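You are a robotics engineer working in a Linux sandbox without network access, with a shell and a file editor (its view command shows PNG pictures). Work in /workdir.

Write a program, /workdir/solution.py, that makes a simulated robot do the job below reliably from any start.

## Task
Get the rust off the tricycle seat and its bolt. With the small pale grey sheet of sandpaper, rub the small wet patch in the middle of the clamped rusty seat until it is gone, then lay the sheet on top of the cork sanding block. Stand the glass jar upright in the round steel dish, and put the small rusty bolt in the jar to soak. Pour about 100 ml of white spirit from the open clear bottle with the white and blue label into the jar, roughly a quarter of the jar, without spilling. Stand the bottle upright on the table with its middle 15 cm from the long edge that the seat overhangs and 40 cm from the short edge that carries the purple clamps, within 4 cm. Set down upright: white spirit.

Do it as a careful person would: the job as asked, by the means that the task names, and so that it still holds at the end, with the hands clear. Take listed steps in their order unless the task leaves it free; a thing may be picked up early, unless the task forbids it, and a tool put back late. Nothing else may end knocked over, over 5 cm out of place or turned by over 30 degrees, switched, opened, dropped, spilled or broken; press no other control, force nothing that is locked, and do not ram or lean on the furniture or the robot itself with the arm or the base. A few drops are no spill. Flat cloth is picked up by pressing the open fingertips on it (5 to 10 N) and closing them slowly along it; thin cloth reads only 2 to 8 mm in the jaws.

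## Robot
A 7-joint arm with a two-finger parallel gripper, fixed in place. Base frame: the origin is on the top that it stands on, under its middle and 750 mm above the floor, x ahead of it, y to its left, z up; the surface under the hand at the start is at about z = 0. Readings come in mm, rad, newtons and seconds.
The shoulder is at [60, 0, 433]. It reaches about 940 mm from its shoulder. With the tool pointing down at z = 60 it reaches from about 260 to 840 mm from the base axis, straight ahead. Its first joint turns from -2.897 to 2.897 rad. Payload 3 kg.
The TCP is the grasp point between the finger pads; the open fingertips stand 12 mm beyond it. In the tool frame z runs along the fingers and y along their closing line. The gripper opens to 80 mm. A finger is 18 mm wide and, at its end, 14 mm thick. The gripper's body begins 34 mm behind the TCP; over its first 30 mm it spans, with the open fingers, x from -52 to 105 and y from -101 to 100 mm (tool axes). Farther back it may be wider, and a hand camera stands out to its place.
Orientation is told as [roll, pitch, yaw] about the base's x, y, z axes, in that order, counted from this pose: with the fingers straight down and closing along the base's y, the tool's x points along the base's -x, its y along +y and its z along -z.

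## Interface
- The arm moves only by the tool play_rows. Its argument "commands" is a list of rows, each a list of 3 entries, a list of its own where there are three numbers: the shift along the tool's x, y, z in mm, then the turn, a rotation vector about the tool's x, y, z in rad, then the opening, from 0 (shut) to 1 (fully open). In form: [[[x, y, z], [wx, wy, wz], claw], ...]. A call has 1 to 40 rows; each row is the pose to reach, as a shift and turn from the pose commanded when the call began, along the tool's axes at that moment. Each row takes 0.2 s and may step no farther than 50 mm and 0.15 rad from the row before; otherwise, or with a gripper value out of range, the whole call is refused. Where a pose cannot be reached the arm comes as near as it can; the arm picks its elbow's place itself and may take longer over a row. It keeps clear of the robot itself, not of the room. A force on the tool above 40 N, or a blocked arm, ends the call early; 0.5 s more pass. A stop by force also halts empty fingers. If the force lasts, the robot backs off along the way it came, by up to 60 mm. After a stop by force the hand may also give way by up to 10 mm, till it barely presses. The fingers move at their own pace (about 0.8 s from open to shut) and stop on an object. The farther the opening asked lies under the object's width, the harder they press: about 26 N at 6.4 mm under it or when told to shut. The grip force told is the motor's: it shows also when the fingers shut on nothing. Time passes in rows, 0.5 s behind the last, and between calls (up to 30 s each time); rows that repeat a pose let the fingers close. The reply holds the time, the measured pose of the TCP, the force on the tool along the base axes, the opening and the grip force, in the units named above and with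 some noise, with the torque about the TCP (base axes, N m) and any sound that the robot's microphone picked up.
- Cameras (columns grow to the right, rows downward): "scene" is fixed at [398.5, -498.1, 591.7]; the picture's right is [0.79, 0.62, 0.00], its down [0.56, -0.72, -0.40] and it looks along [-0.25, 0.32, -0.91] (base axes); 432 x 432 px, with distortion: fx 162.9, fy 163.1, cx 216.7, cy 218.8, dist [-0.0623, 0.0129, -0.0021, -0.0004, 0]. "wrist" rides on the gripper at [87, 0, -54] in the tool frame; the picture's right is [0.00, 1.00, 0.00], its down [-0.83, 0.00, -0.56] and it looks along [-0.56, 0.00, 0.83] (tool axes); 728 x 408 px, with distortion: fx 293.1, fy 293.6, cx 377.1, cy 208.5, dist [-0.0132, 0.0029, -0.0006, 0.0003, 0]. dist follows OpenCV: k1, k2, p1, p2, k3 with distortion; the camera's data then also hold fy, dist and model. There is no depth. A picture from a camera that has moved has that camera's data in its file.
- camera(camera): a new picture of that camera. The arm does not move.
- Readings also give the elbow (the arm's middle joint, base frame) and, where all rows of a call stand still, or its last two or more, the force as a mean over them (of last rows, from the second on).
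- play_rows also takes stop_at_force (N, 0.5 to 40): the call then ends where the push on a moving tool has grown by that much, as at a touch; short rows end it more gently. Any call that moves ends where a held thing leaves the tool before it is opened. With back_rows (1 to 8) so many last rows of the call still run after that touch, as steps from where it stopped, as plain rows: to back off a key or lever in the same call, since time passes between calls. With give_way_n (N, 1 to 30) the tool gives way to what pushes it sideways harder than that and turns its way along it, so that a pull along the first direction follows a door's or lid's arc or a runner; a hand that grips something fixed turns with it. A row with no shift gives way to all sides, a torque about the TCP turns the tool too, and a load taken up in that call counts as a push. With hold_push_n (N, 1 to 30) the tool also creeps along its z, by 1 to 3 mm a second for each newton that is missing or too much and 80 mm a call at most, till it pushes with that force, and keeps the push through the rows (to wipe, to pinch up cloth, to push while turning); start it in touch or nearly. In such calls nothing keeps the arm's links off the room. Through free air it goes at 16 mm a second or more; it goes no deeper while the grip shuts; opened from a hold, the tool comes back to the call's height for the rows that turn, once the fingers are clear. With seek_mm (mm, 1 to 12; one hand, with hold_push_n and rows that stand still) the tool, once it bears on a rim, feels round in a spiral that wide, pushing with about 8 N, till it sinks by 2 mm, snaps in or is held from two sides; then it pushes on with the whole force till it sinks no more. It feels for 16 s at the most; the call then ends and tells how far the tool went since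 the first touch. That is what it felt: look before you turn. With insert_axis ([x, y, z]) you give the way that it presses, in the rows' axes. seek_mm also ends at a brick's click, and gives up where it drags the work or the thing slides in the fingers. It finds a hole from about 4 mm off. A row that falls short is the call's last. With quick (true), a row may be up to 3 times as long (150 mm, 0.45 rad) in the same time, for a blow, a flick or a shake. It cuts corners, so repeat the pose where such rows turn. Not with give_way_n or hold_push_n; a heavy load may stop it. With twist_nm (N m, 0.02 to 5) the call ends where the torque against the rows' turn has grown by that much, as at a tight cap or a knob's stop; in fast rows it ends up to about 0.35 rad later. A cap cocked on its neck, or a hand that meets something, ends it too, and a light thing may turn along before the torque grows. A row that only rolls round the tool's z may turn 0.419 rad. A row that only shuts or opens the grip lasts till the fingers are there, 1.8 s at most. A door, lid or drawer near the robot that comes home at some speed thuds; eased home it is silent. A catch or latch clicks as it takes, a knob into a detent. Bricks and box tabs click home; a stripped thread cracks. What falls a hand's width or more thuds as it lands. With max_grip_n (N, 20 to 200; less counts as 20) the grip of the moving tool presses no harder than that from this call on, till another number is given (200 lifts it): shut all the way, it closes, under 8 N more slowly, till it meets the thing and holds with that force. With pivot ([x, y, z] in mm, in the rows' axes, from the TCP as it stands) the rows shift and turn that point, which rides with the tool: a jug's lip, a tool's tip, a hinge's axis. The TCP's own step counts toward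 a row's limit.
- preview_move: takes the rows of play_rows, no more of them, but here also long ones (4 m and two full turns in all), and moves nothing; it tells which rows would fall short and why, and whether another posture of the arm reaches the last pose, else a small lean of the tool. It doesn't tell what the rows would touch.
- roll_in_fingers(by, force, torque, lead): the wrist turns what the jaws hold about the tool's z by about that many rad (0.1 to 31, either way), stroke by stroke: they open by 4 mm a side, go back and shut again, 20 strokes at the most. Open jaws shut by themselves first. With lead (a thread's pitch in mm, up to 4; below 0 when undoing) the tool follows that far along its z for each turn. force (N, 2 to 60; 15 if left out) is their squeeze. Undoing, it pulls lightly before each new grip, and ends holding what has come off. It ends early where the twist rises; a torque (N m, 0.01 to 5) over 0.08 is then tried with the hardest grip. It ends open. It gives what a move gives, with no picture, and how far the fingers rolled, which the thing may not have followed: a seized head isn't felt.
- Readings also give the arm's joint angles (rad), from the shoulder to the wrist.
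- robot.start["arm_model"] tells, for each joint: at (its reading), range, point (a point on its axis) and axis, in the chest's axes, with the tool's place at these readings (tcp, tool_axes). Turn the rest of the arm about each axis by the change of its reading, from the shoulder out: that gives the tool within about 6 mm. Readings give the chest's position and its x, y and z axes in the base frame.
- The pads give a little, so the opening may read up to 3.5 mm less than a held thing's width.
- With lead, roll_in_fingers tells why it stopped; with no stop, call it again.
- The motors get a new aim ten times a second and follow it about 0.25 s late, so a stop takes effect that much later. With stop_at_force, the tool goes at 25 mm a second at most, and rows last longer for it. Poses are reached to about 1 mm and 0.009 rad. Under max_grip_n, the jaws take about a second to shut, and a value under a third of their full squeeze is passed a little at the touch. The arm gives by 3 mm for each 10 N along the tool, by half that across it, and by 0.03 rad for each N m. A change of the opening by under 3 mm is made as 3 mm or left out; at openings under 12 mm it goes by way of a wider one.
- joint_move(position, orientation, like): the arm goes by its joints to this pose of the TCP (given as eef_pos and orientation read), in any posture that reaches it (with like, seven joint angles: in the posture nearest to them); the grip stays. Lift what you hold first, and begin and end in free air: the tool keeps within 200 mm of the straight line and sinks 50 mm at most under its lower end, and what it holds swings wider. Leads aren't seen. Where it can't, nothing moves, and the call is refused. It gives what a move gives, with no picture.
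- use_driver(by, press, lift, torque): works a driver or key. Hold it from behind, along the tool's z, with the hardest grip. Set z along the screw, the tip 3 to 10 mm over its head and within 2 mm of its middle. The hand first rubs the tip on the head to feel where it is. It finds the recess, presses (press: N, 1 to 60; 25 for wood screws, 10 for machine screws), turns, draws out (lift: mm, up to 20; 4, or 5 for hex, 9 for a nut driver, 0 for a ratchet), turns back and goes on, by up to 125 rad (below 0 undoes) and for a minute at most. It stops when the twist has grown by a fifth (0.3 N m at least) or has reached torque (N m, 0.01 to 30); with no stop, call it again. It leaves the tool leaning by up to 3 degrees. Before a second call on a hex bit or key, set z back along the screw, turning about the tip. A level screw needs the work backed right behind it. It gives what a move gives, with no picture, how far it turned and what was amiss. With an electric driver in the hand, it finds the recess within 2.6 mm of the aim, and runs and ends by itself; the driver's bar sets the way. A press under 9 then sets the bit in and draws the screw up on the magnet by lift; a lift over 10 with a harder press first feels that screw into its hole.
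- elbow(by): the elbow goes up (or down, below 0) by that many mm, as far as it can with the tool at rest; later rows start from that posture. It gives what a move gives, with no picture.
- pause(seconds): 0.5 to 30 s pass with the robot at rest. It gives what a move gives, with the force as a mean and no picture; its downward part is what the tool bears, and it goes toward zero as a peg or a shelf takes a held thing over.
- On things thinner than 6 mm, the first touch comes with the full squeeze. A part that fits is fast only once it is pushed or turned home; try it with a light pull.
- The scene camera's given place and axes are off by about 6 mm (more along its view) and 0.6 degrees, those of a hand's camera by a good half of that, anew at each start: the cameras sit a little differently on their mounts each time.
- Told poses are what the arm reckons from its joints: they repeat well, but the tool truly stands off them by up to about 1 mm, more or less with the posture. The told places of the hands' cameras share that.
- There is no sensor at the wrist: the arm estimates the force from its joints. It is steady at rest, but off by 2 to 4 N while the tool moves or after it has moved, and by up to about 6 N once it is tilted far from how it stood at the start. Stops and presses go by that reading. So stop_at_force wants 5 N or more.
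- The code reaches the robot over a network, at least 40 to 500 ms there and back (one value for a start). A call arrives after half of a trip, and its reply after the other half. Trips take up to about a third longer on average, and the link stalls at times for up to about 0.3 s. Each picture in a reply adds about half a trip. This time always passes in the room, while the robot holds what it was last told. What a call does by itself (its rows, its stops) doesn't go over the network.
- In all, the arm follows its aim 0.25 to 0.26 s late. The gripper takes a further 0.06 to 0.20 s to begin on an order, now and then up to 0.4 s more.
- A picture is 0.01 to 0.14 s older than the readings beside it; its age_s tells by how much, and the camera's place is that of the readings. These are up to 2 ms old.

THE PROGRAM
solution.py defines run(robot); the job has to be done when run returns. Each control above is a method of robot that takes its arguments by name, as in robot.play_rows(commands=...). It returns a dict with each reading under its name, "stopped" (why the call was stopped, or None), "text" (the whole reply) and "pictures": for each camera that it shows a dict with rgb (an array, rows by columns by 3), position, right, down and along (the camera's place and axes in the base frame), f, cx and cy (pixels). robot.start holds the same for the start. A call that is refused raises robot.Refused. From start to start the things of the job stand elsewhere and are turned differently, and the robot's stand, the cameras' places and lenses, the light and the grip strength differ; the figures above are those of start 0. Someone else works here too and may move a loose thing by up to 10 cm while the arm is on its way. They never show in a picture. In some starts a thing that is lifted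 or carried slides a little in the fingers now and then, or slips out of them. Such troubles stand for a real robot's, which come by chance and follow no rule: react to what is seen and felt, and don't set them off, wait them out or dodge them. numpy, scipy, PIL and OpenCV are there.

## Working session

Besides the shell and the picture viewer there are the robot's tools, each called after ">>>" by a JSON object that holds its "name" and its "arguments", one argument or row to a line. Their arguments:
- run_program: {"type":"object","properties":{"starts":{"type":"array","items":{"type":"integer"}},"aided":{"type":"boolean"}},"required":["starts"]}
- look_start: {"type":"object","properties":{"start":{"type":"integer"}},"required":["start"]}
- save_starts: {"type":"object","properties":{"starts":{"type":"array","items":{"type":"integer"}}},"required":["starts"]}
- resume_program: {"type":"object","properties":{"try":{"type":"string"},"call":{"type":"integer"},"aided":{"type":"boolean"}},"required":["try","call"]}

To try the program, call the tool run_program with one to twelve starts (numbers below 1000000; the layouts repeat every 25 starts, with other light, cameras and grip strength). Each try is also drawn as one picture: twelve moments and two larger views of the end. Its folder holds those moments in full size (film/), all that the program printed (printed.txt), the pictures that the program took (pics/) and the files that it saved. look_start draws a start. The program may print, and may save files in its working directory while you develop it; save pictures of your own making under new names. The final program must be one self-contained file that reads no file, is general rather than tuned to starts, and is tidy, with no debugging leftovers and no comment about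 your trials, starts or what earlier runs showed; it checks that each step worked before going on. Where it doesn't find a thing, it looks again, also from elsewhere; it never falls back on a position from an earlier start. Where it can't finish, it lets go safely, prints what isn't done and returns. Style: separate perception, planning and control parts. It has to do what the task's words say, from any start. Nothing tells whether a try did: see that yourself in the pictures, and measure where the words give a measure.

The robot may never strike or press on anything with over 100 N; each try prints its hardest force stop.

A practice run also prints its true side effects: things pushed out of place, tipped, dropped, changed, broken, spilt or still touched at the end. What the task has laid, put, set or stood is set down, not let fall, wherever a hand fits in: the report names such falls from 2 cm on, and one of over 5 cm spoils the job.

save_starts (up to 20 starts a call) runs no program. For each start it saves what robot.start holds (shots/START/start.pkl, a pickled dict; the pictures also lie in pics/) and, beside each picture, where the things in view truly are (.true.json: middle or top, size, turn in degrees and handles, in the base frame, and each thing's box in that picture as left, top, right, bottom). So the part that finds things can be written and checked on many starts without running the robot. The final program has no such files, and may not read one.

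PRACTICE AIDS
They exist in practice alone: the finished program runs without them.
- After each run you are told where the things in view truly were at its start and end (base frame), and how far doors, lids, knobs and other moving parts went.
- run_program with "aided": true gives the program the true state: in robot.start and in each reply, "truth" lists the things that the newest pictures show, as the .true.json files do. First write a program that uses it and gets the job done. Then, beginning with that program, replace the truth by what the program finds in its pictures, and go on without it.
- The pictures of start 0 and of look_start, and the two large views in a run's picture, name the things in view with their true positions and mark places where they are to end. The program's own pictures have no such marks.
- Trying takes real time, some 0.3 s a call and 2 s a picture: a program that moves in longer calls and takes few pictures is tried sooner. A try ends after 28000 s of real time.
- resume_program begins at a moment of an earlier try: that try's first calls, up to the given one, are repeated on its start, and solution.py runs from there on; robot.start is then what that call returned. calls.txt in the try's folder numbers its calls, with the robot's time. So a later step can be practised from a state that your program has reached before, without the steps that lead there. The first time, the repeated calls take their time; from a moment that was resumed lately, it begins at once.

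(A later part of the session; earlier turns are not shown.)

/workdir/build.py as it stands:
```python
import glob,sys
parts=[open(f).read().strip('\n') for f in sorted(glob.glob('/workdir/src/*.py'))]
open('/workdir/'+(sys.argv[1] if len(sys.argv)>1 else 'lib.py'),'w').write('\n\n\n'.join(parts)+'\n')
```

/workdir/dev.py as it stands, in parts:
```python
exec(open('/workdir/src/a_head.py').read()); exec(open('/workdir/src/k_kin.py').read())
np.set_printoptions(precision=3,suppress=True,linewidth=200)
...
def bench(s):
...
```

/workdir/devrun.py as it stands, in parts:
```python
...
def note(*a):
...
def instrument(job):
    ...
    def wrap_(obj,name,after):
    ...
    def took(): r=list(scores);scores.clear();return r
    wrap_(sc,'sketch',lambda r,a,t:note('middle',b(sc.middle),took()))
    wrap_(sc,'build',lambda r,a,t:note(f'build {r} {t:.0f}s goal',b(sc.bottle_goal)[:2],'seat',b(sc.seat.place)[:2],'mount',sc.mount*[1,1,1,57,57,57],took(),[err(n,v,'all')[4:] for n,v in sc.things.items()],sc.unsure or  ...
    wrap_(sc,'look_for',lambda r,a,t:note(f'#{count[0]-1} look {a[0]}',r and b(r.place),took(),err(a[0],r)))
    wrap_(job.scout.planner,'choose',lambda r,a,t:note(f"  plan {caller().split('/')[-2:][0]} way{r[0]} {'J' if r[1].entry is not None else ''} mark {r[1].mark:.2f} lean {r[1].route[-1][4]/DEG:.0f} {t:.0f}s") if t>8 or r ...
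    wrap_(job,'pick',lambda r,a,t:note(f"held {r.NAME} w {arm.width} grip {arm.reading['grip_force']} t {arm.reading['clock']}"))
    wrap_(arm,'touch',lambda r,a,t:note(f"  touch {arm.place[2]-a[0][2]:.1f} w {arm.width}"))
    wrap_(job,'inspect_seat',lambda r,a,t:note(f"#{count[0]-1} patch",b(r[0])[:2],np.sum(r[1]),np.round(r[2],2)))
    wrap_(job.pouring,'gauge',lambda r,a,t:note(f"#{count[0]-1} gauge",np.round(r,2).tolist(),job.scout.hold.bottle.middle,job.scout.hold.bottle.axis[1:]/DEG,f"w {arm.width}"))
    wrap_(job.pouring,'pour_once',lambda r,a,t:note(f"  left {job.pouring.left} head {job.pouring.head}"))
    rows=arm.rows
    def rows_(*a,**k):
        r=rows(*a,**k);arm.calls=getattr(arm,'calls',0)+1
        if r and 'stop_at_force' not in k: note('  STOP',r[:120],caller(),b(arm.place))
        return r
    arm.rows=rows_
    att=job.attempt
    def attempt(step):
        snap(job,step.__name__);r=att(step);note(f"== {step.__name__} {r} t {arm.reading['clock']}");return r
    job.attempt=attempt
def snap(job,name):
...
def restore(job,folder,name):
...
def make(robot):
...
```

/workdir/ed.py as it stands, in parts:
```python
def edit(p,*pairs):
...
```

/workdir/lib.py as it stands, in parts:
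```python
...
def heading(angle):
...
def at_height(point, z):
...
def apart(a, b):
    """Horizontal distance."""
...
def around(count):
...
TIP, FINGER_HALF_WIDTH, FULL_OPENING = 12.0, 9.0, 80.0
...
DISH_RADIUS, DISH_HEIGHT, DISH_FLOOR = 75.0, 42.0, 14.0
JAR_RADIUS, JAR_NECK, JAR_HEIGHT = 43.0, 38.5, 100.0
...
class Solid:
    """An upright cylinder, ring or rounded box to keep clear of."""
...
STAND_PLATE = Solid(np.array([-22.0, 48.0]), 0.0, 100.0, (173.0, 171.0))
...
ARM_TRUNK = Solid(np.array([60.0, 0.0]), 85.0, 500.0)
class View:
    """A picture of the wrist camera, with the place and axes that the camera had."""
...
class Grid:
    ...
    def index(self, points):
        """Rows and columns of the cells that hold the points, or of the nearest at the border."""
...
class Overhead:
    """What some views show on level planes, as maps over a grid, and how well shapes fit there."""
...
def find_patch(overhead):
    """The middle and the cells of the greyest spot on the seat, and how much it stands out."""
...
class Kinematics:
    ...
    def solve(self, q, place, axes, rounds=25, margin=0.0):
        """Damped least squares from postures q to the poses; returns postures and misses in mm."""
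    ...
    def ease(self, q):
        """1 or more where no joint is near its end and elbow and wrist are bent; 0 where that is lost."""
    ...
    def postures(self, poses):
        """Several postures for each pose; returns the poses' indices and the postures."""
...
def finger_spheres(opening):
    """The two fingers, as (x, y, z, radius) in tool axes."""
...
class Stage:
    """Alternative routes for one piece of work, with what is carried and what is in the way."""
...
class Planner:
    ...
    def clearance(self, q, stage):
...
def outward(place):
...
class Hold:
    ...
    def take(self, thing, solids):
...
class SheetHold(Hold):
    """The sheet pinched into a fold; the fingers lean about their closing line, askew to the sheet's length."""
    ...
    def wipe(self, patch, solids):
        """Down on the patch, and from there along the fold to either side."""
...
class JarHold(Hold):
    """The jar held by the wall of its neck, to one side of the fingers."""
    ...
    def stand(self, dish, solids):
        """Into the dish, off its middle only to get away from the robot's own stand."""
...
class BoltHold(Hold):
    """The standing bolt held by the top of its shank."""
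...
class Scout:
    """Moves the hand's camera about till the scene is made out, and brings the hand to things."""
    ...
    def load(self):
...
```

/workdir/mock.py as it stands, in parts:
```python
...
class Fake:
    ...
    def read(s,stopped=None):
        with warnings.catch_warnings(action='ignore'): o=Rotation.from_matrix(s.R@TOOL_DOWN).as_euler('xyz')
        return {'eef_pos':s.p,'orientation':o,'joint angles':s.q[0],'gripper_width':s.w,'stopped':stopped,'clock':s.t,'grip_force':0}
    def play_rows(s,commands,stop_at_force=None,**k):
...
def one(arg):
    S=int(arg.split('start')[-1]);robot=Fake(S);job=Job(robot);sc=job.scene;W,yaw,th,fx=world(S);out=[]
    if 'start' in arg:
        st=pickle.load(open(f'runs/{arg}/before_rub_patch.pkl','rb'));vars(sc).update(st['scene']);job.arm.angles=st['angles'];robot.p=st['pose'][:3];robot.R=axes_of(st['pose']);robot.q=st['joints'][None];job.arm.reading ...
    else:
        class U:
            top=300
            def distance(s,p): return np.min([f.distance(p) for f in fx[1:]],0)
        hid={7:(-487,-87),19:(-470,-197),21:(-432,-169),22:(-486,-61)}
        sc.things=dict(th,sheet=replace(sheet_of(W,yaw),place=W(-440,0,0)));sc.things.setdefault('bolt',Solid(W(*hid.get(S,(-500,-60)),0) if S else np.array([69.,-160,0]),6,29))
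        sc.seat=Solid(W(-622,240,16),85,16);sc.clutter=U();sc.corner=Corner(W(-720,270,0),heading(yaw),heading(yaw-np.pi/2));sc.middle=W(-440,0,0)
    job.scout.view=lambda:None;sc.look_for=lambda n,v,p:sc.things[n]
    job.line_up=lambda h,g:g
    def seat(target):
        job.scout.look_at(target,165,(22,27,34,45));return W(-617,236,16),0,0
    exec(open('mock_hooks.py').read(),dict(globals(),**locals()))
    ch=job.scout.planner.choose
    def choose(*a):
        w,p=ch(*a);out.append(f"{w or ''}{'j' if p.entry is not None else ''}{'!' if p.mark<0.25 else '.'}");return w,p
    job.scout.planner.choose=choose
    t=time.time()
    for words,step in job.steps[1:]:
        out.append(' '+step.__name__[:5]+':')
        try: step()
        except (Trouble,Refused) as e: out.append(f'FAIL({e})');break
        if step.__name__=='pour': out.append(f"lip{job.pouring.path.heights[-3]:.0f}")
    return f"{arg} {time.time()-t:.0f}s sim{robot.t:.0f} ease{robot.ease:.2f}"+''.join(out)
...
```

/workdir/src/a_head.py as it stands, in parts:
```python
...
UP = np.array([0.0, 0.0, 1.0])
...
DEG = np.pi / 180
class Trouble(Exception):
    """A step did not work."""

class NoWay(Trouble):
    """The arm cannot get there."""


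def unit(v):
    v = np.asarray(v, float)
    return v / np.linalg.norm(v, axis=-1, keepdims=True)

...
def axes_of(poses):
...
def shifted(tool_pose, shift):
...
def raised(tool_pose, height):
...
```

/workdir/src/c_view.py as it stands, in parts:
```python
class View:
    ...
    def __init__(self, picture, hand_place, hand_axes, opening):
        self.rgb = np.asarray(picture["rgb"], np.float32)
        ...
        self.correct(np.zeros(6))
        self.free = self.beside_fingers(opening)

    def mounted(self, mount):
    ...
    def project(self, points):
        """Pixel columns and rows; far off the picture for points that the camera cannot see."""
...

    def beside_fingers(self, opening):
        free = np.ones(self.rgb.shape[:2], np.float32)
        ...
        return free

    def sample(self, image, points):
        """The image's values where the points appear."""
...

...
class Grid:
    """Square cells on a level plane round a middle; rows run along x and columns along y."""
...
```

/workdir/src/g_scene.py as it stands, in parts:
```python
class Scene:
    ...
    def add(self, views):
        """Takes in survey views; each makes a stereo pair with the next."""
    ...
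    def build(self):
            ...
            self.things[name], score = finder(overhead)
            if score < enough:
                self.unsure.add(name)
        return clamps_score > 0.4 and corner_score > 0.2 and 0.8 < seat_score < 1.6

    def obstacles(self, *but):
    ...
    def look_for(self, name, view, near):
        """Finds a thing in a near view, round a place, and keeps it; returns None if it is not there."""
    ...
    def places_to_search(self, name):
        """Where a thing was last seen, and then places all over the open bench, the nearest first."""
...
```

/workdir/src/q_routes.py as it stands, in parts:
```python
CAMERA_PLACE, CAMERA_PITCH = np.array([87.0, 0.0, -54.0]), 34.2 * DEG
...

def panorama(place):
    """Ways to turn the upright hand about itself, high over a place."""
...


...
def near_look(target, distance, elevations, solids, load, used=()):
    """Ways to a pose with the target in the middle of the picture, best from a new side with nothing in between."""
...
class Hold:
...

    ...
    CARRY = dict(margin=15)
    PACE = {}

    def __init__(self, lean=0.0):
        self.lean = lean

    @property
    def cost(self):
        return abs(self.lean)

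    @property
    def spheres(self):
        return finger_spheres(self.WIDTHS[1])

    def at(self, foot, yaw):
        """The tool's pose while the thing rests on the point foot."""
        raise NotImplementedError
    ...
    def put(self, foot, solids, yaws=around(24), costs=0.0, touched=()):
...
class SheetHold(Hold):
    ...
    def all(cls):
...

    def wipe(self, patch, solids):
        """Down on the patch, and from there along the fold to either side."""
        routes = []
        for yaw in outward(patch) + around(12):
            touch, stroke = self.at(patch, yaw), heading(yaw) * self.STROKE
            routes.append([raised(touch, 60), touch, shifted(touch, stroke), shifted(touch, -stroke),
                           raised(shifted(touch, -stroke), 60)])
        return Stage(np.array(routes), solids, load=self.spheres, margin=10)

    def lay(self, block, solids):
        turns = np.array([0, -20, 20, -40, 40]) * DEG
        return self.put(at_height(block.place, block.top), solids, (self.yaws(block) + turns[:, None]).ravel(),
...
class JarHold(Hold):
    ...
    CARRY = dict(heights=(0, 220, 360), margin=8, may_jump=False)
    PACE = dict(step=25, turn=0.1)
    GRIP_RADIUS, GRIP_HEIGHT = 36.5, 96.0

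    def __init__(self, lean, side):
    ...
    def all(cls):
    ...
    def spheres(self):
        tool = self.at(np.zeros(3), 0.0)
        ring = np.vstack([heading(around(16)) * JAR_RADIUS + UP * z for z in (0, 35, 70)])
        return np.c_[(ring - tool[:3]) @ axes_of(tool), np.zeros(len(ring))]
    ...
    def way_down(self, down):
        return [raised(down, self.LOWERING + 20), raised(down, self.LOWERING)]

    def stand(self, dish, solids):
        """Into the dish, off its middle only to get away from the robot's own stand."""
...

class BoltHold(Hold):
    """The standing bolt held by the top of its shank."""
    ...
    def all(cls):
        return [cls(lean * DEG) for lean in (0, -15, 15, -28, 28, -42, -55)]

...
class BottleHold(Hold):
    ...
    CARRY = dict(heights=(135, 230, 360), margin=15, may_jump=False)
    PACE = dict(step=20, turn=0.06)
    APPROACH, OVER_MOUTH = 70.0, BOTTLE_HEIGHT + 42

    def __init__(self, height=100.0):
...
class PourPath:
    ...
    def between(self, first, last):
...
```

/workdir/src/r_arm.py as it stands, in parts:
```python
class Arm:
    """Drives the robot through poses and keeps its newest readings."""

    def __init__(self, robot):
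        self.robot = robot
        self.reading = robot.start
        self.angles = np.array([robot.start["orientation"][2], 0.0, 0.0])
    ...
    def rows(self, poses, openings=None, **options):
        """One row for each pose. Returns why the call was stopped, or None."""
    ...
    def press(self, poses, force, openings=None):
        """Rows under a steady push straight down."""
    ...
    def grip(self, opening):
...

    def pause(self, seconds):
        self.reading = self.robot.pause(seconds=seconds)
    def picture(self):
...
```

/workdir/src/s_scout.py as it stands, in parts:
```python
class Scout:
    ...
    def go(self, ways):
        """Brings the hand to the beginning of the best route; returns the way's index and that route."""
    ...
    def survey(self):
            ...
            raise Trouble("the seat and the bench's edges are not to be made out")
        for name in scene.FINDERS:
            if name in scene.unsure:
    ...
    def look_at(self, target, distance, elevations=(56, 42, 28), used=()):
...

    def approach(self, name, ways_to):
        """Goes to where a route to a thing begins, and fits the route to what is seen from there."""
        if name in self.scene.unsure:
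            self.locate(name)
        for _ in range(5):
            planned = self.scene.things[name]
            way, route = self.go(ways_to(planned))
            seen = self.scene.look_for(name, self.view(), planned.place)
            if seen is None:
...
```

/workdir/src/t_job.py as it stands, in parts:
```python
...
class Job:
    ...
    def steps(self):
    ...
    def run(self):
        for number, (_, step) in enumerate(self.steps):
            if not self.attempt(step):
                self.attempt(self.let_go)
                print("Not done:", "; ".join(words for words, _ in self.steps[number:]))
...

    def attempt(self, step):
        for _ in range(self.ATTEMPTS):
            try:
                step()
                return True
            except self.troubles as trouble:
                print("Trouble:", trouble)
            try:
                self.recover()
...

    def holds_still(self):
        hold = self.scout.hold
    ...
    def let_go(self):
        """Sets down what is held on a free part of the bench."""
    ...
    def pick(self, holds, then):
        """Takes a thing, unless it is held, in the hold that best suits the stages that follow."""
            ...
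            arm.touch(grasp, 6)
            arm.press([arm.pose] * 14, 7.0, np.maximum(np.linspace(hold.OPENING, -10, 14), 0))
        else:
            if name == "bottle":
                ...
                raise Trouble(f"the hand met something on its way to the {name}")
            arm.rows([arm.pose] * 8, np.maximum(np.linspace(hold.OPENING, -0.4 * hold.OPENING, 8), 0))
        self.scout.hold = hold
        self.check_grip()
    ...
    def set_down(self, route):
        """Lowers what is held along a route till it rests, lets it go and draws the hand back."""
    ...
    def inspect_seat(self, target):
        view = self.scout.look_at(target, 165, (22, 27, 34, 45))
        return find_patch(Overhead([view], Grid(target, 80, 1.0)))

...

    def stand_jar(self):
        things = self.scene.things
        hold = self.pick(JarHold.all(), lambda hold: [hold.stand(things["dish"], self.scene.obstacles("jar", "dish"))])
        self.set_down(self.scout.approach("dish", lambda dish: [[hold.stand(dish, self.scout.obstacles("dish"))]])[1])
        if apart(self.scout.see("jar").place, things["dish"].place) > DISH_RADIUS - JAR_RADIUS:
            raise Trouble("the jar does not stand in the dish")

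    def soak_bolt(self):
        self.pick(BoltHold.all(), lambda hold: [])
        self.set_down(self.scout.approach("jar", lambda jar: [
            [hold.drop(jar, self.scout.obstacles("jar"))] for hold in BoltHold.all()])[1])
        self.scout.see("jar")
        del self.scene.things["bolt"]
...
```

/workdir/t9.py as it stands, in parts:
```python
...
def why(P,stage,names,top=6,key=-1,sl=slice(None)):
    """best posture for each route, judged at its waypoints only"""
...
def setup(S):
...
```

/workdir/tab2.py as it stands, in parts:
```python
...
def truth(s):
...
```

View /workdir/v/b.png

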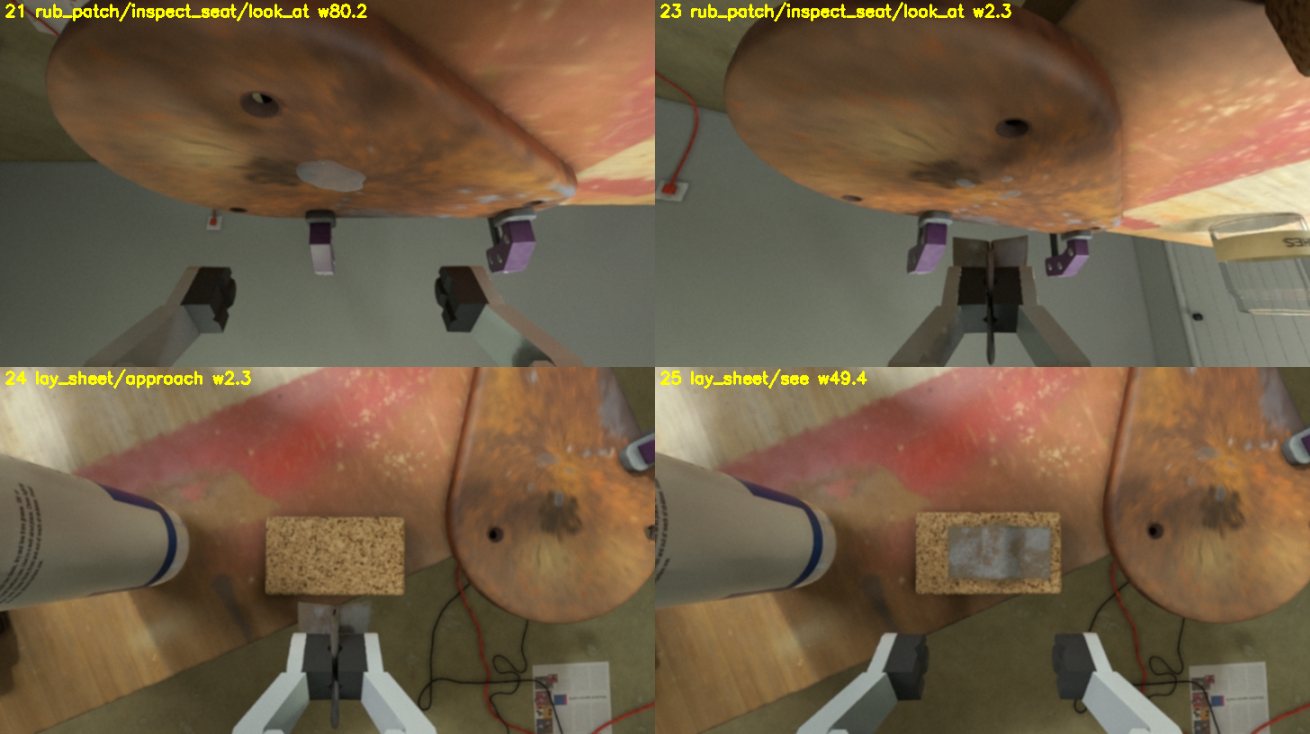

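View /workdir/v/a.png

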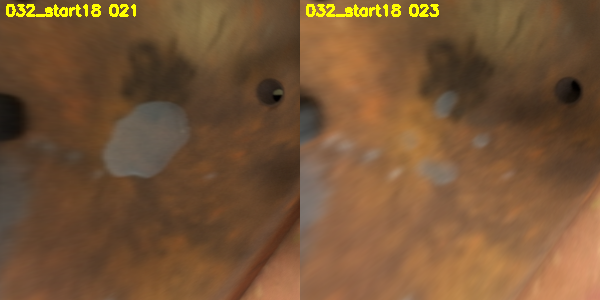

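```bash
cd /workdir && cat ed.py t9.py && python - <<'E'
from ed import *
edit('a_head.py',('''class NoWay(Trouble):
    """The arm cannot get there."""
''','''class NoWay(Trouble):
    """The arm cannot get there."""


class Lost(Trouble):
    """A thing is nowhere to be seen."""
'''))
edit('c_view.py',('''        self.free = self.beside_fingers(opening)
''','''        self.free = np.ones(self.rgb.shape[:2], np.float32)
        for side in (-1, 1):
            self.hide(np.array([(x * half, side * (opening / 2 + y), z) for x in (-1, 1)
                                for half, z, thick in ((13, TIP + 3, 19), (18, -30, 40)) for y in (-4, thick)]))
'''))
between('c_view.py','    def beside_fingers','    def sample','''    def hide(self, corners):
        """Leaves out the part of the picture that a body covers; its corners are in tool axes."""
        pixels = self.project(self.hand_place + corners @ self.hand_axes.T)
        cv2.fillConvexPoly(self.free, cv2.convexHull(pixels[pixels[:, 0] > -999].astype(np.int32)), 0.0)

''')
edit('r_arm.py',('''    def pause(self''','''    def shut(self):
        """Shuts the fingers in one stroke, which gives their full squeeze."""
        for _ in range(2):
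            self.rows([self.pose] * 2, 0.0)
            if self.reading["grip_force"] > self.FIRM_GRIP:
                return
            self.grip(min(self.width + 10, FULL_OPENING))
        raise Trouble("the fingers do not squeeze")

    def pause(self'''),('''readings."""

''','''readings."""

    FIRM_GRIP = 12.0

'''))
edit('g_scene.py',('''        if score < enough:
            return None
''','''        expected = name not in self.unsure and np.linalg.norm(thing.place - self.things[name].place) < 6
        if score < enough * (0.6 if expected else 1):
            return None
'''))
edit('q_routes.py',('''def panorama(place):''','''def aimed(tool_pose, target, up, aside):
    """The pose, shifted level till the target shows by these angles off the middle of the picture."""
    axes = axes_of(tool_pose)
    eye = tool_pose[:3] + axes @ CAMERA_PLACE
    ray = axes @ [np.sin(up - CAMERA_PITCH), np.tan(aside), np.cos(up - CAMERA_PITCH)]
    return shifted(tool_pose, target - eye - ray * (target[2] - eye[2]) / ray[2])


def panorama(place):'''),
('''    PACE = {}
''','''    PACE = {}
    UPRIGHT = False
'''),
('''    def at(self, foot, yaw):
        """The tool's pose while''','''    @property
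    def bulk(self):
        """Points round what is held, in tool axes."""
        directions = np.vstack([np.eye(3), -np.eye(3)])
        return (self.spheres[:, None, :3] + (self.spheres[:, None, 3:] + 5) * directions).reshape(-1, 3)

    def at(self, foot, yaw):
        """The tool's pose while'''),
('''    PACE = dict(step=25, turn=0.1)
''','''    PACE = dict(step=25, turn=0.1)
    UPRIGHT = True
'''),
('''    PACE = dict(step=20, turn=0.06)
''','''    PACE = dict(step=20, turn=0.06)
    UPRIGHT = True
'''),
('for z in (0, 35, 70)])','for z in (0, 35, 70, JAR_HEIGHT)])'),
('''        return [raised(down, self.LOWERING + 20), raised(down, self.LOWERING)]
''','''        rim = down[:3] - self.at(UP * (DISH_FLOOR - DISH_HEIGHT), down[3])[:3]
        return [aimed(raised(down, self.LOWERING), rim, 12 * DEG, self.side * 20 * DEG), raised(down, self.LOWERING)]
'''))
between('s_scout.py','''        for name in scene.FINDERS:''','''    def approach(''','''
    def look_from(self, target, distance, elevations=(56, 42, 28), used=()):
        self.go(near_look(target, distance, elevations, self.obstacles(), self.load, used))

    def find(self, name, near):
        """Looks for a thing round a place, from where the hand is and past what it holds."""
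        view = self.view()
        if self.hold:
            view.hide(self.hold.bulk)
        return self.scene.look_for(name, view, near)

    def locate(self, name):
        """Looks for a thing from near by: where it was, from another side, and then all over the bench."""
        self.scene.unsure.add(name)
        if self.hold and self.hold.UPRIGHT:
            raise Trouble(f"the {name} is not to be seen past the {self.hold.NAME}")
        height, distance = self.LOOKS[name]
        for place in self.scene.places_to_search(name):
            try:
                self.look_from(place + UP * height, distance, used=[self.arm.angles[0]])
            except NoWay:
                continue
            if self.find(name, place):
                return self.scene.things[name]
        raise Lost(f"the {name} is not to be seen")

    def see(self, name):
        """Finds a thing again: from where the hand is, or else from elsewhere."""
        return self.find(name, self.scene.things[name].place) or self.locate(name)

''')
edit('s_scout.py',('''        if name in self.scene.unsure:
            self.locate(name)
        for _ in range(5):''','''        for _ in range(5):'''),("self.scene.look_for(name, self.view(), planned.place)","self.find(name, planned.place)"))
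edit('t_job.py',('''            if not self.attempt(step):
                self.attempt(self.let_go)''','''            if not self.attempt(self.clear_doubts, step):
                self.attempt(self.let_go)'''),
('''    def attempt(self, step):
        for _ in range(self.ATTEMPTS):
            try:
                step()
                return True
            except self.troubles as trouble:
                print("Trouble:", trouble)
''','''    def attempt(self, *steps):
        for _ in range(self.ATTEMPTS):
            try:
                for step in steps:
                    step()
                return True
            except self.troubles as trouble:
                print("Trouble:", trouble)
                if isinstance(trouble, Lost):
                    break
'''),
('''    def holds_still(self):''','''    def clear_doubts(self):
        """Looks for the things whose place is not sure; what has to stay upright is set down first."""
        for name in [name for name in self.scene.things if name in self.scene.unsure]:
            if self.scout.hold and self.scout.hold.UPRIGHT:
                self.let_go()
            self.scout.locate(name)

    def holds_still(self):'''),
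('''            arm.press([arm.pose] * 14, 7.0, np.maximum(np.linspace(hold.OPENING, -10, 14), 0))
''','''            openings = np.r_[np.arange(hold.OPENING, 12, -4.5), 0, 0, 0]
            arm.press([arm.pose] * len(openings), 7.0, openings)
'''),
('''            arm.rows([arm.pose] * 8, np.maximum(np.linspace(hold.OPENING, -0.4 * hold.OPENING, 8), 0))
''','''            arm.grip(hold.WIDTHS[1] + 4 if name != "bottle" else FULL_OPENING)
            arm.shut()
'''),
('''        view = self.scout.look_at(target, 165, (22, 27, 34, 45))
        return find_patch(Overhead([view], Grid(target, 80, 1.0)))''','''        self.scout.look_from(target, 165, (22, 27, 34, 45))
        return find_patch(Overhead([self.scout.view()], Grid(target, 80, 1.0)))'''))
edit('devrun.py',('''    def attempt(step):
        snap(job,step.__name__);r=att(step);''','''    def attempt(*steps):
        step=steps[-1];snap(job,step.__name__);r=att(*steps);'''))
edit('mock.py',("job.scout.view=lambda:None;sc.look_for=lambda n,v,p:sc.things[n]","job.scout.view=lambda:None;job.scout.find=lambda n,p:sc.things[n]"),("job.scout.look_at(","job.scout.look_from("),("'grip_force':0","'grip_force':26"))
E
python build.py && export OMP_NUM_THREADS=1 OPENBLAS_NUM_THREADS=1 && time timeout 570 python mock.py $(seq 0 24)
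```

```text
def edit(p,*pairs):
    import os;p='src/'+p if os.path.exists('src/'+p) else p
    s=open(p).read()
    for a,b in pairs:
        assert s.count(a)>=1,(p,a)
        s=s.replace(a,b)
    open(p,'w').write(s)
def between(p,a,b,new):
    p='src/'+p;s=open(p).read();i=s.index(a);j=s.index(b,i+1) if b else len(s)
    open(p,'w').write(s[:i]+new+s[j:])
from mock import *
np.set_printoptions(precision=2,suppress=True,linewidth=200)
def why(P,stage,names,top=6,key=-1,sl=slice(None)):
    """best posture for each route, judged at its waypoints only"""
    res=[]
    idx,q=P.kin.postures(stage.routes[:,key])
    R=stage.routes[idx][:,sl]
    order=list(range(R.shape[1]))[::-1];ease=np.full(len(q),9.);ms=np.zeros(len(q));cl={n:np.full(len(q),999.) for n in names+['base']}
    for k in order:
        q,m=P.kin.solve(q,R[:,k,:3],axes_of(R[:,k]),12,0.1);ease=np.minimum(ease,P.kin.ease(q));ms=np.maximum(ms,m)
        cl['base']=np.minimum(cl['base'],P.clearance(q,replace(stage,solids=[])))
        for n,s in zip(names,stage.solids): cl[n]=np.minimum(cl[n],P.clearance(q,replace(stage,solids=[s])))
    c=np.min(list(cl.values()),0);score=np.minimum((c-3)/stage.margin,ease)-(ms>3)*5;seen=set()
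    for k in np.argsort(-score):
        if idx[k] in seen: continue
        seen.add(idx[k]);w=min(cl,key=lambda n:(cl[n][k],n!='base'))
        print(f"   r{idx[k]} ease {ease[k]:.2f} miss {ms[k]:.0f} clear {c[k]:.0f} {w}",q[k])
        if len(seen)>=top: break
    if not len(q): print('   no postures')
def setup(S):
    W,yaw,th,fx=world(S);P=Planner(Fake(S).kin);d=dict(th,seat=fx[0],cl1=fx[1],cl2=fx[2],drill=fx[3],lamp=fx[4],far=fx[5]);return W,yaw,P,d
if __name__=='__main__':
  for S in (4,12,21):
    W,yaw,P,d=setup(S);spot=JarHold(0,1).stand(d['dish'],[]).routes[0,2];spot=spot[:3]-JarHold(0,1).at(np.zeros(3),spot[3])[:3]
    jar=Solid(spot,43,114);o={k:v for k,v in d.items() if k not in('jar','bottle','bolt')}
    st=BottleHold().pour(jar,list(o.values()));print(S,'jar',spot,'bottle',d['bottle'].place,'drill',d['drill'].place,'goal',W(-320,120,0))
    why(P,st,list(o)+['jar'],4,key=7,sl=slice(0,8))
0 18s sim118 ease0.53 rub_p:.2j... lay_s:. stand:3.. soak_:FAIL(there is no clear way for the arm)
1 47s sim214 ease0.15 rub_p:.... lay_s:. stand:6j.. soak_:4.5! pour:j..lip131 stand:.
2 17s sim23 ease0.78 rub_p:.j.FAIL(there is no clear way for the arm)
3 34s sim221 ease0.30 rub_p:.2... lay_s:. stand:3j.. soak_:.2! pour:j..lip131 stand:.
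4 26s sim110 ease-0.05 rub_p:.j!.. lay_s:j! stand:4.FAIL(there is no clear way for the arm)
5 31s sim206 ease0.29 rub_p:.... lay_s:. stand:3.. soak_:.3! pour:j..lip131 stand:.
6 22s sim212 ease0.55 rub_p:.... lay_s:. stand:2.. soak_:1.2. pour:j..lip131 stand:.
7 26s sim217 ease0.65 rub_p:.3... lay_s:. stand:2.. soak_:3.3! pour:j..lip131 stand:.
8 37s sim214 ease0.07 rub_p:.3!.. lay_s:. stand:6.. soak_:2j.4j! pour:j..lip131 stand:.
9 29s sim206 ease0.31 rub_p:.... lay_s:. stand:3.. soak_:.3! pour:j..lip131 stand:.
10 28s sim231 ease0.65 rub_p:.13!.. lay_s:. stand:2.. soak_:.1. pour:j..lip131 stand:.
11 32s sim209 ease0.51 rub_p:.2j... lay_s:. stand:5.. soak_:.4! pour:j..lip131 stand:.
12 36s sim259 ease0.38 rub_p:.j... lay_s:. stand:6j.. soak_:3.1! pour:j..lip131 stand:.
13 30s sim220 ease0.70 rub_p:.2..j. lay_s:. stand:2.. soak_:.3! pour:j..lip131 stand:.
14 41s sim212 ease0.24 rub_p:.2... lay_s:. stand:7.. soak_:1j.3! pour:j..lip131 stand:.
15 29s sim213 ease0.08 rub_p:..j!. lay_s:. stand:2.. soak_:.1. pour:j..lip131 stand:.
16 32s sim230 ease0.35 rub_p:.2j..j. lay_s:. stand:1.. soak_:j.. pour:j..lip131 stand:.
17 40s sim209 ease0.44 rub_p:.2j!.. lay_s:. stand:3.. soak_:3j.3! pour:j..lip131 stand:.
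18 42s sim218 ease0.49 rub_p:.3... lay_s:. stand:5.. soak_:.4! pour:j..lip131 stand:.
19 32s sim223 ease0.00 rub_p:.2... lay_s:. stand:3.. soak_:.4! pour:..lip131 stand:.
20 41s sim207 ease0.50 rub_p:.j... lay_s:. stand:4.. soak_:2.4! pour:j..lip131 stand:.
21 22s sim219 ease0.72 rub_p:.3..j. lay_s:. stand:2.. soak_:3.. pour:j..lip131 stand:.
22 34s sim205 ease0.81 rub_p:.1... lay_s:. stand:2.. soak_:1.2j. pour:j..lip131 stand:.
23 31s sim208 ease0.54 rub_p:.3!.. lay_s:. stand:3.. soak_:.3! pour:j..lip131 stand:.
24 25s sim217 ease0.28 rub_p:.2j... lay_s:. stand:1.. soak_:.j. pour:j..lip131 stand:.
real	6m35.067s
user	12m44.446s
sys	0m9.047s
```

```bash
cd /workdir
cat > t10.py <<'E'
from t9 import *
W,yaw,P,d=setup(0);print({k:v.place for k,v in d.items()});b=Solid(np.array([69.,-160,0]),6,29)
for h in BoltHold.all()[3:]:
    print(h.lean/DEG);st=h.take(b,list(d.values()));why(P,st,list(d),2,key=2)
W,yaw,P,d=setup(2);p=W(-617,236,16);print('2',p,apart(p,ARM_TRUNK.place));o={k:v for k,v in d.items() if k!='seat'}
for l in (-20,-35,-50,35):
    print(l);why(P,SheetHold(l*DEG).wipe(p,list(o.values())),list(o),2,key=1,sl=slice(0,2))
W,yaw,P,d=setup(4);print('4',{k:v.place for k,v in d.items()});o={k:v for k,v in d.items() if k not in('jar','dish')}
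for h in JarHold.all():
    print(h.lean/DEG,h.side);why(P,h.stand(d['dish'],list(o.values())),list(o)+['dish'],1,key=2,sl=slice(0,3));why(P,h.take(d['jar'],list(o.values())),list(o),1,key=2)
E
python t10.py; python - <<'E'
import pickle;m=pickle.load(open('/workdir/shots/0/start.pkl','rb'))['arm_model'];print(m['range'])
E
```

```text
{'jar': array([332., 158.,   0.]), 'dish': array([ 156., -243.,    0.]), 'bottle': array([ 367., -418.,    0.]), 'block': array([ 455., -281.,    0.]), 'seat': array([ 666.54, -246.23,    0.  ]), 'cl1': array([615.63, -49.65,   0.  ]), 'cl2': array([ 728.77, -162.79,    0.  ]), 'drill': array([  25.2 , -442.09,    0.  ]), 'lamp': array([ 166.62, -562.3 ,    0.  ]), 'far': array([  42.87, -636.55,    0.  ])}
-28.0
   r18 ease 0.47 miss 0 clear 1 base [ 0.04  0.67 -1.16  2.89  1.09  0.92 -0.71]
   r17 ease 0.36 miss 0 clear -1 base [-0.28  0.41 -1.06  2.93  0.91  0.73 -0.46]
28.0
   r7 ease 0.49 miss 0 clear 7 dish [-0.01 -0.96 -1.92  2.87 -1.3   1.21 -2.39]
   r10 ease -0.96 miss 2 clear -23 base [-0.91  0.58 -0.05  2.56  2.76 -0.48 -0.05]
-42.0
   r20 ease 0.61 miss 0 clear 2 dish [-0.25  0.51 -0.82  2.77  0.41  0.82 -0.51]
   r19 ease 0.70 miss 0 clear -2 drill [-2.17  0.41  0.62  2.74 -0.48  0.87  0.27]
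-55.0
   r21 ease 1.02 miss 0 clear -5 base [-1.37  0.5   0.21  2.6  -0.45  1.05  0.08]
   r16 ease 1.01 miss 0 clear -5 drill [-2.52  0.6   0.55  2.59 -0.16  1.01  0.35]
2 [616. 647.  16.] 853.0797149153178
-20
[[-2.86234, 2.86234], [-1.72788, 1.72788], [-2.86234, 2.86234], [0.10472, 3.03687], [-2.86234, 2.86234], [-0.57596, 3.12414], [-3.64774, 2.07694]]Traceback (most recent call last):
  File "/workdir/t10.py", line 7, in <module>
    print(l);why(P,SheetHold(l*DEG).wipe(p,list(o.values())),list(o),2,key=1,sl=slice(0,2))
             ~~~^^^^^^^^^^^^^^^^^^^^^^^^^^^^^^^^^^^^^^^^^^^^^^^^^^^^^^^^^^^^^^^^^^^^^^^^^^^
  File "/workdir/t9.py", line 10, in why
    q,m=P.kin.solve(q,R[:,k,:3],axes_of(R[:,k]),12,0.1);ease=np.minimum(ease,P.kin.ease(q));ms=np.maximum(ms,m)
        ~~~~~~~~~~~^^^^^^^^^^^^^^^^^^^^^^^^^^^^^^^^^^^^
  File "/workdir/lib.py", line 880, in solve
    if step == rounds or miss.max() < 0.05:
                         ~~~~~~~~^^
    return umr_maximum(a, axis, None, out, keepdims, initial, where)
ValueError: zero-size array to reduction operation maximum which has no identity
```

```bash
cd /workdir && cat > t10.py <<'E'
from t9 import *
W,yaw,P,d=setup(0);b=Solid(np.array([69.,-160,0]),6,29)
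st=JarHold(0,1).stand(d['dish'],[]);sp=st.routes[0,2];sp=sp[:3]-JarHold(0,1).at(np.zeros(3),sp[3])[:3];print(sp)
for withjar in (0,1):
  o={k:v for k,v in d.items() if k!='jar'}
  if withjar: o['jar']=Solid(sp,43,114)
  res=[]
  for lean in (20,28,35,42,50,-28,-35,-42,-50):
    for roll in (0,-20,20):
        yaws=(90 if lean>0 else 270)*DEG+np.arange(-60,61,7.5)*DEG
        g=np.array([BoltHold(lean*DEG).at(b.place,y) for y in yaws]);g[:,5]+=roll*DEG
        idx,q=P.kin.postures(g)
        if not len(q): continue
        S=Stage(g,list(o.values()),load=finger_spheres(20));c=P.clearance(q,S);e=P.kin.ease(q);c[e<0.2]=-99;k=c.argmax()
        cl={n:P.clearance(q[k:k+1],replace(S,solids=[s]))[0] for n,s in o.items()};cl['base']=P.clearance(q[k:k+1],replace(S,solids=[]))[0]-1e-6
        res.append((round(c[k],1),lean,roll,round(yaws[idx[k]]/DEG),round(e[k],2),min(cl,key=cl.get)))
  for r in sorted(res)[::-1][:7]: print(withjar,*r)
W,yaw,P,d=setup(2);p=W(-617,236,16);print('2',p,apart(p,ARM_TRUNK.place));o={k:v for k,v in d.items() if k!='seat'}
for l in (-35,-50,35,50,-60):
    print(l);why(P,SheetHold(l*DEG).wipe(p,list(o.values())),list(o),1,key=1,sl=slice(0,2))
E
sed -i 's/    R=stage.routes\[idx\]\[:,sl\]/    if not len(q): return print("   no postures")\n    R=stage.routes[idx][:,sl]/' t9.py
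cat >> t10.py <<'E'
W,yaw,P,d=setup(4);print('4',{k:v.place for k,v in d.items()});o={k:v for k,v in d.items() if k not in('jar','dish')}
for h in JarHold.all():
    print(h.lean/DEG,h.side);why(P,h.stand(d['dish'],list(o.values())),list(o)+['dish'],1,key=2,sl=slice(0,3));why(P,h.take(d['jar'],list(o.values())),list(o),1,key=2)
E
python t10.py
```

```text
[ 156. -243.   14.]
0 13.8 -42 -20 240 0.83 base
0 12.7 28 -20 82 0.84 base
0 11.5 -50 -20 240 1.13 dish
0 9.8 -35 -20 247 0.83 base
0 8.3 -35 0 285 0.84 dish
0 7.7 35 -20 68 0.83 dish
0 7.7 28 20 105 0.84 dish
1 2.1 -28 -20 270 0.83 base
1 0.8 28 0 105 0.83 jar
1 -1.2 -28 0 285 0.84 base
1 -1.5 28 -20 90 0.83 jar
1 -2.2 20 20 120 0.26 base
1 -2.9 -35 -20 278 0.91 jar
1 -4.4 35 -20 90 0.84 drill
2 [616. 647.  16.] 853.0797149153178
-35
   no postures
-50
   no postures
35
   no postures
50
   no postures
-60
   no postures
4 {'jar': array([ 59., 293.,   0.]), 'dish': array([249.,  -7.,   0.]), 'bottle': array([368., 373.,   0.]), 'block': array([505., 350.,   0.]), 'bolt': array([268., 339.,   0.]), 'seat': array([281.23, 630.54,   0.  ]), 'cl1': array([ 84.65, 579.63,   0.  ]), 'cl2': array([197.79, 692.77,   0.  ]), 'drill': array([477.09, -10.8 ,   0.  ]), 'lamp': array([597.3 , 130.62,   0.  ]), 'far': array([671.55,   6.87,   0.  ])}
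0.0 1
   r12 ease -0.35 miss 0 clear 11 dish [-0.    0.18  0.5   2.83  2.66 -0.18  0.96]
   r22 ease 0.34 miss 0 clear 31 base [-0.36  0.43  1.61  2.88 -1.02  0.51 -3.54]
0.0 -1
   r12 ease -0.34 miss 0 clear 11 dish [-0.74  0.19  0.57  2.82  2.59 -0.19  0.36]
   r12 ease 0.38 miss 0 clear 31 base [ 0.54 -0.16  1.17  2.92  0.5   0.32 -1.91]
-25.0 1
   r18 ease -0.93 miss 0 clear -36 base [-0.93  0.38 -0.17  2.79 -2.52 -0.45 -3.3 ]
   r3 ease 1.17 miss 0 clear 44 base [ 1.85  0.09 -0.36  2.67  0.45  0.78  0.33]
-25.0 -1
   r6 ease -0.96 miss 0 clear -36 base [ 1.95  0.73 -1.24  2.86 -2.3  -0.48  1.43]
   r9 ease 1.25 miss 0 clear 44 base [ 0.8   0.13  0.83  2.66 -0.53  0.81 -0.26]
25.0 1
   r6 ease -0.96 miss 2 clear -17 base [-0.95  0.52  0.39  2.45 -2.76 -0.48  0.63]
   r20 ease 1.29 miss 0 clear 51 base [ 0.5   0.21  1.06  2.63 -0.52  0.88 -3.22]
25.0 -1
   r6 ease -0.94 miss 0 clear -35 base [-0.9   0.36 -0.15  2.86 -2.42 -0.41 -0.21]
   r16 ease 1.18 miss 0 clear 51 base [ 2.    0.11 -0.44  2.65  0.35  0.82 -2.93]
-40.0 1
   r22 ease 0.79 miss 0 clear -11 drill [ 0.6   0.49 -0.98  2.57  0.49  1.1  -0.36]
   r5 ease 1.73 miss 0 clear 65 base [ 1.85  0.31 -0.28  2.4   0.27  1.15  0.05]
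-40.0 -1
   r5 ease 0.57 miss 0 clear -25 drill [ 2.43 -0.58 -1.82  2.86 -0.98  1.21  0.34]
   r8 ease 1.81 miss 0 clear 58 base [ 0.89  0.41  0.76  2.4  -0.56  1.21  0.02]
```

View /workdir/start0/pics/000_scene.png

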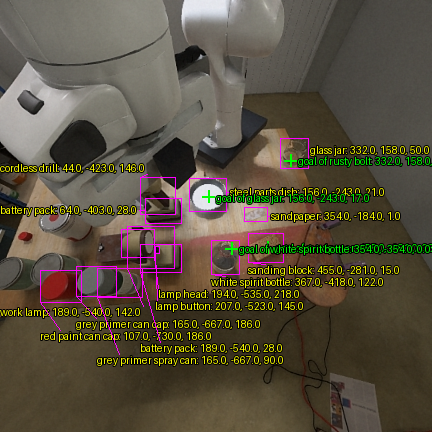

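```bash
cd /workdir && cat > t10.py <<'E'
from t9 import *
W,yaw,P,d=setup(2);p=W(-617,236,16);o=outward(p)
for l in (20,35,42,50,-35,-42,-50):
    row=[]
    for short in (0,5,10,15,20,30):
        g=SheetHold(l*DEG).at(p-heading(np.array(o))*short,o+np.pi*(l<0))
        q=np.array([[o,1.6,0,0.9,0,0.3,r] for r in (-3,-1.5,0,1.5)]);q,m=P.kin.solve(q,g[:3],axes_of(g),200);k=m.argmin();row.append(f"{m[k]:.0f}/{q[k,1]:.2f},{q[k,3]:.2f},{q[k,5]:.2f}")
    print(l,*row,q[k])
import json
for s in (2,27):
    print(s,[(t['name'][:8],t['centre'][:2]) for t in json.load(open(glob.glob(f'shots/{s}/pics/*scene.true.json')[0])) if t['name'] in('tricycle seat','glass jar')] if 0 else '')
import tab2
for s in (2,27): th=tab2.truth(s);print(s,th['tricycle seat']['centre'],th['glass jar']['centre'])
for s in range(25):
    W,yaw,P,d=setup(s);print(s,round(apart(W(-617,236,16),ARM_TRUNK.place)),round(apart(d['dish'].place,ARM_TRUNK.place)),end=' | ')
E
python t10.py
```

```text
20 25/1.60,0.55,0.64 19/1.61,0.53,0.65 14/1.62,0.52,0.66 9/1.69,0.40,0.70 5/1.69,0.40,0.70 0/1.53,0.69,0.57 [ 0.86  1.53  0.    0.69 -0.    0.57 -0.  ]
35 1/1.72,0.47,0.34 0/1.62,0.66,0.25 0/1.56,0.77,0.20 0/1.52,0.84,0.17 0/1.49,0.91,0.13 0/1.44,1.01,0.08 [ 0.86  1.44  0.    1.01 -0.    0.08 -0.  ]
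42 0/1.67,0.63,0.11 0/1.61,0.75,0.05 0/1.57,0.83,0.01 0/1.54,0.89,-0.02 0/1.51,0.95,-0.05 0/1.46,1.04,-0.10 [ 0.86  1.46  0.    1.04 -0.   -0.1  -0.  ]
50 1/1.73,0.60,-0.06 0/1.67,0.71,-0.12 0/1.63,0.80,-0.16 0/1.59,0.87,-0.19 0/1.57,0.92,-0.22 0/1.52,1.02,-0.27 [ 0.86  1.52  0.    1.02 -0.   -0.27 -0.  ]
-35 1/1.72,0.47,0.34 0/1.62,0.66,0.25 0/1.59,0.73,0.24 0/1.52,0.84,0.17 0/1.52,0.87,0.18 0/1.46,0.97,0.13 [ 0.71  1.46  0.18  0.97 -0.59  0.13 -2.76]
-42 0/1.67,0.63,0.11 0/1.61,0.75,0.05 0/1.57,0.83,0.01 0/1.54,0.89,-0.02 0/1.53,0.88,0.00 0/1.46,1.04,-0.10 [ 0.85  1.46 -0.    1.04 -0.06 -0.1  -3.09]
-50 1/1.73,0.61,-0.06 0/1.67,0.71,-0.12 0/1.63,0.80,-0.16 0/1.63,0.74,-0.14 0/1.57,0.92,-0.22 0/1.52,1.02,-0.27 [ 0.87  1.52 -0.03  1.02 -0.06 -0.27 -3.06]
2 
27 Traceback (most recent call last):
  File "/workdir/t10.py", line 13, in <module>
    for s in (2,27): th=tab2.truth(s);print(s,th['tricycle seat']['centre'],th['glass jar']['centre'])
                                              ~~^^^^^^^^^^^^^^^^^
KeyError: 'tricycle seat'
```

```bash
cd /workdir && python - <<'E'
from ed import *
between('q_routes.py','    def wipe(self','    def lay(self','''    def wipe(self, patch, solids):
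        """Down on the patch and from there along the fold to either side; at the end of the reach, across it."""
        away, routes = outward(patch), []
        for yaw in away + around(12):
            for short, directions in ((0, yaw + around(2)), (10, away + np.array([110, -110]) * DEG)):
                touch = self.at(patch - heading(away) * short, yaw)
                ends = [shifted(touch, stroke) for stroke in heading(directions) * self.STROKE]
                routes.append([raised(touch, 60), touch, *ends, raised(ends[1], 60)])
        return Stage(np.array(routes), solids, np.tile([0, 1.0], 12), self.spheres, margin=10)

''')
between('q_routes.py','    def stand(self, dish','class BoltHold','''    def stand(self, dish, bolt, solids):
        """Into the dish, off its middle only to leave the hand room by the robot's own stand and by the bolt."""
        def merit(spot):
            return (min(STAND_PLATE.distance(spot), JAR_RADIUS + 20) + 0.3 * min(apart(spot, ARM_TRUNK.place), 260)
                    + 0.4 * min(apart(spot, bolt.place), 150) - 0.2 * apart(spot, dish.place))
        spots = [dish.place + heading(angle) * radius for radius in (0, 6, 12, 16) for angle in around(12)]
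        return self.put(at_height(max(spots, key=merit), DISH_FLOOR), solids + [dish])


''')
edit('q_routes.py',("(0, -15, 15, -28, 28, -42, -55)","(0, -15, 15, -28, 28, -35, 35, -45, -55)"))
between('t_job.py','    def stand_jar','    def soak_bolt','''    def stand_jar(self):
        things = self.scene.things

        def into(dish, hold):
            return [hold.stand(dish, things["bolt"], self.scene.obstacles("jar", "dish"))]

        hold = self.pick(JarHold.all(), lambda hold: into(things["dish"], hold))
        self.set_down(self.scout.approach("dish", lambda dish: [into(dish, hold)])[1])
        if apart(self.scout.see("jar").place, things["dish"].place) > DISH_RADIUS - JAR_RADIUS:
            raise Trouble("the jar does not stand in the dish")

''')
E
python build.py; export OMP_NUM_THREADS=1 OPENBLAS_NUM_THREADS=1; python mock.py 0 2; echo 'import sys;sys.path.insert(0,"/workdir")
from devrun import run' > solution.py
```

```text
0 23s sim118 ease0.69 rub_p:.2j... lay_s:. stand:3.. soak_:FAIL(there is no clear way for the arm)
2 42s sim227 ease0.00 rub_p:.14!j!j. lay_s:. stand:.. soak_:.. pour:..lip131 stand:.
```

```bash
cd /workdir && cat >> devrun.py <<'E'
def resume(robot,folder,name):
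    job=make(robot);restore(job,folder,name);steps=[s for _,s in job.steps]
    try:
        for step in steps[[s.__name__ for s in steps].index(name):]:
            if not job.attempt(job.clear_doubts,step): job.attempt(job.let_go);break
    except Exception: note(traceback.format_exc());raise
E
python - <<'E'
from ed import *
edit('devrun.py',('''    wrap_(job.pouring,'gauge',lambda r,a,t:note(f"#{count[0]-1} gauge",np.round(r,2).tolist(),job.scout.hold.bottle.middle,job.scout.hold.bottle.axis[1:]/DEG,f"w {arm.width}"))''',
'''    def true_bottle():
        t=state['truth'].get(NAMES['bottle']);return t and ((np.array(t['centre'])-arm.place)@arm.axes,t['tilt'])
    wrap_(job.pouring,'gauge',lambda r,a,t:note(f"#{count[0]-1} gauge",np.round(r,2).tolist(),job.scout.hold.bottle.at(121.5),job.scout.hold.bottle.axis[1:]/DEG,f"w {arm.width} tilt {job.pouring.tilt/DEG:.1f} true",true_bottle()))'''))
E
echo 'import sys;sys.path.insert(0,"/workdir")
from devrun import resume
def run(robot): resume(robot,"032_start18","stand_jar")' > solution.py
```

```text
(no output)
```

>>> {"name": "resume_program", "arguments": {
  "try": "032_start18",
  "call": 78,
  "aided": true
}}

```text
start 18: the program ran to its end; ended at 479 s after 93 calls; force stops 0; side effects: none; picture: runs/034_start18/film.png
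truly, at the start (base frame, mm): sandpaper middle [380.0, 270.0, 1.0], its own corners [[352.0, 307.0, 0.0], [371.0, 225.0, 0.0], [408.0, 233.0, 0.0], [389.0, 315.0, 0.0]], 100% lying open; sanding block middle [608.0, 259.0, 15.0], turned -113.0 degrees; glass jar middle [267.0, 430.0, 50.0], turned 8.0 degrees; steel parts dish middle [187.0, 169.0, 21.0], turned 94.0 degrees; rusty bolt middle [323.0, 208.0, 15.0], turned 168.0 degrees; white spirit bottle middle [533.0, 110.0, 122.0], turned -97.0 degrees
truly, at the end (base frame, mm): glass jar middle [204.0, 171.0, 64.0], turned 66.0 degrees; steel parts dish middle [187.0, 169.0, 21.0], turned 94.0 degrees; white spirit bottle middle [501.0, 158.0, 122.0], turned -104.0 degrees; work table top [380.0, -170.0, 0.0], turned -90.0 degrees; lamp head middle [515.0, -91.0, 218.0], turned to 0.0 degrees (shut -30.0, open 30.0); lamp button middle [516.0, -74.0, 145.0], slid to -0.0 (shut 0.0, open 4.0); tricycle seat middle [594.0, 450.0, 8.0], turned -90.0 degrees; work lamp middle [515.0, -98.0, 142.0], turned 88.0 degrees; cordless drill gear slider middle [330.0, -108.0, 238.0], slid to 0.0 (shut 0.0, open 14.0); cordless drill reversing slider middle [333.0, -99.0, 158.0], slid to 0.0 (shut 0.0, open 6.0); cordless drill middle [330.0, -118.0, 146.0], turned -90.0 degrees; battery pack middle [515.0, -98.0, 28.0], turned 88.0 degrees; side bar clamp middle [467.0, 545.0, -112.0], turned -77.0 degrees; battery pack middle [330.0, -90.0, 28.0], turned -90.0 degrees
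truly, parts that move: lamp head turns from -30 (shut) to 30 (open) degrees: 0 at the start, 0 to 0 on the way, 0 at the end; lamp button slides from 0 (shut) to 4 (open) mm: -0 at the start, -0 to -0 on the way, -0 at the end; cordless drill wire brush turns from 0 (shut) to 360 (open) degrees: 0 at the start, 0 to 0 on the way, 0 at the end; side clamp release lever turns from 0 (shut) to 12 (open) degrees: -0 at the start, -0 to -0 on the way, -0 at the end; corner clamp release lever turns from 0 (shut) to 12 (open) degrees: -0 at the start, -0 to -0 on the way, -0 at the end; side clamp jaw slides from 0 (shut) to 195 (open) mm: 45.6 at the start, 45.6 to 45.6 on the way, 45.6 at the end; corner clamp jaw slides from 0 (shut) to 195 (open) mm: 45.6 at the start, 45.6 to 45.6 on the way, 45.6 at the end; side clamp trigger turns from 0 (shut) to 17 (open) degrees: -0 at the start, -0 to -0 on the way, -0 at the end
```

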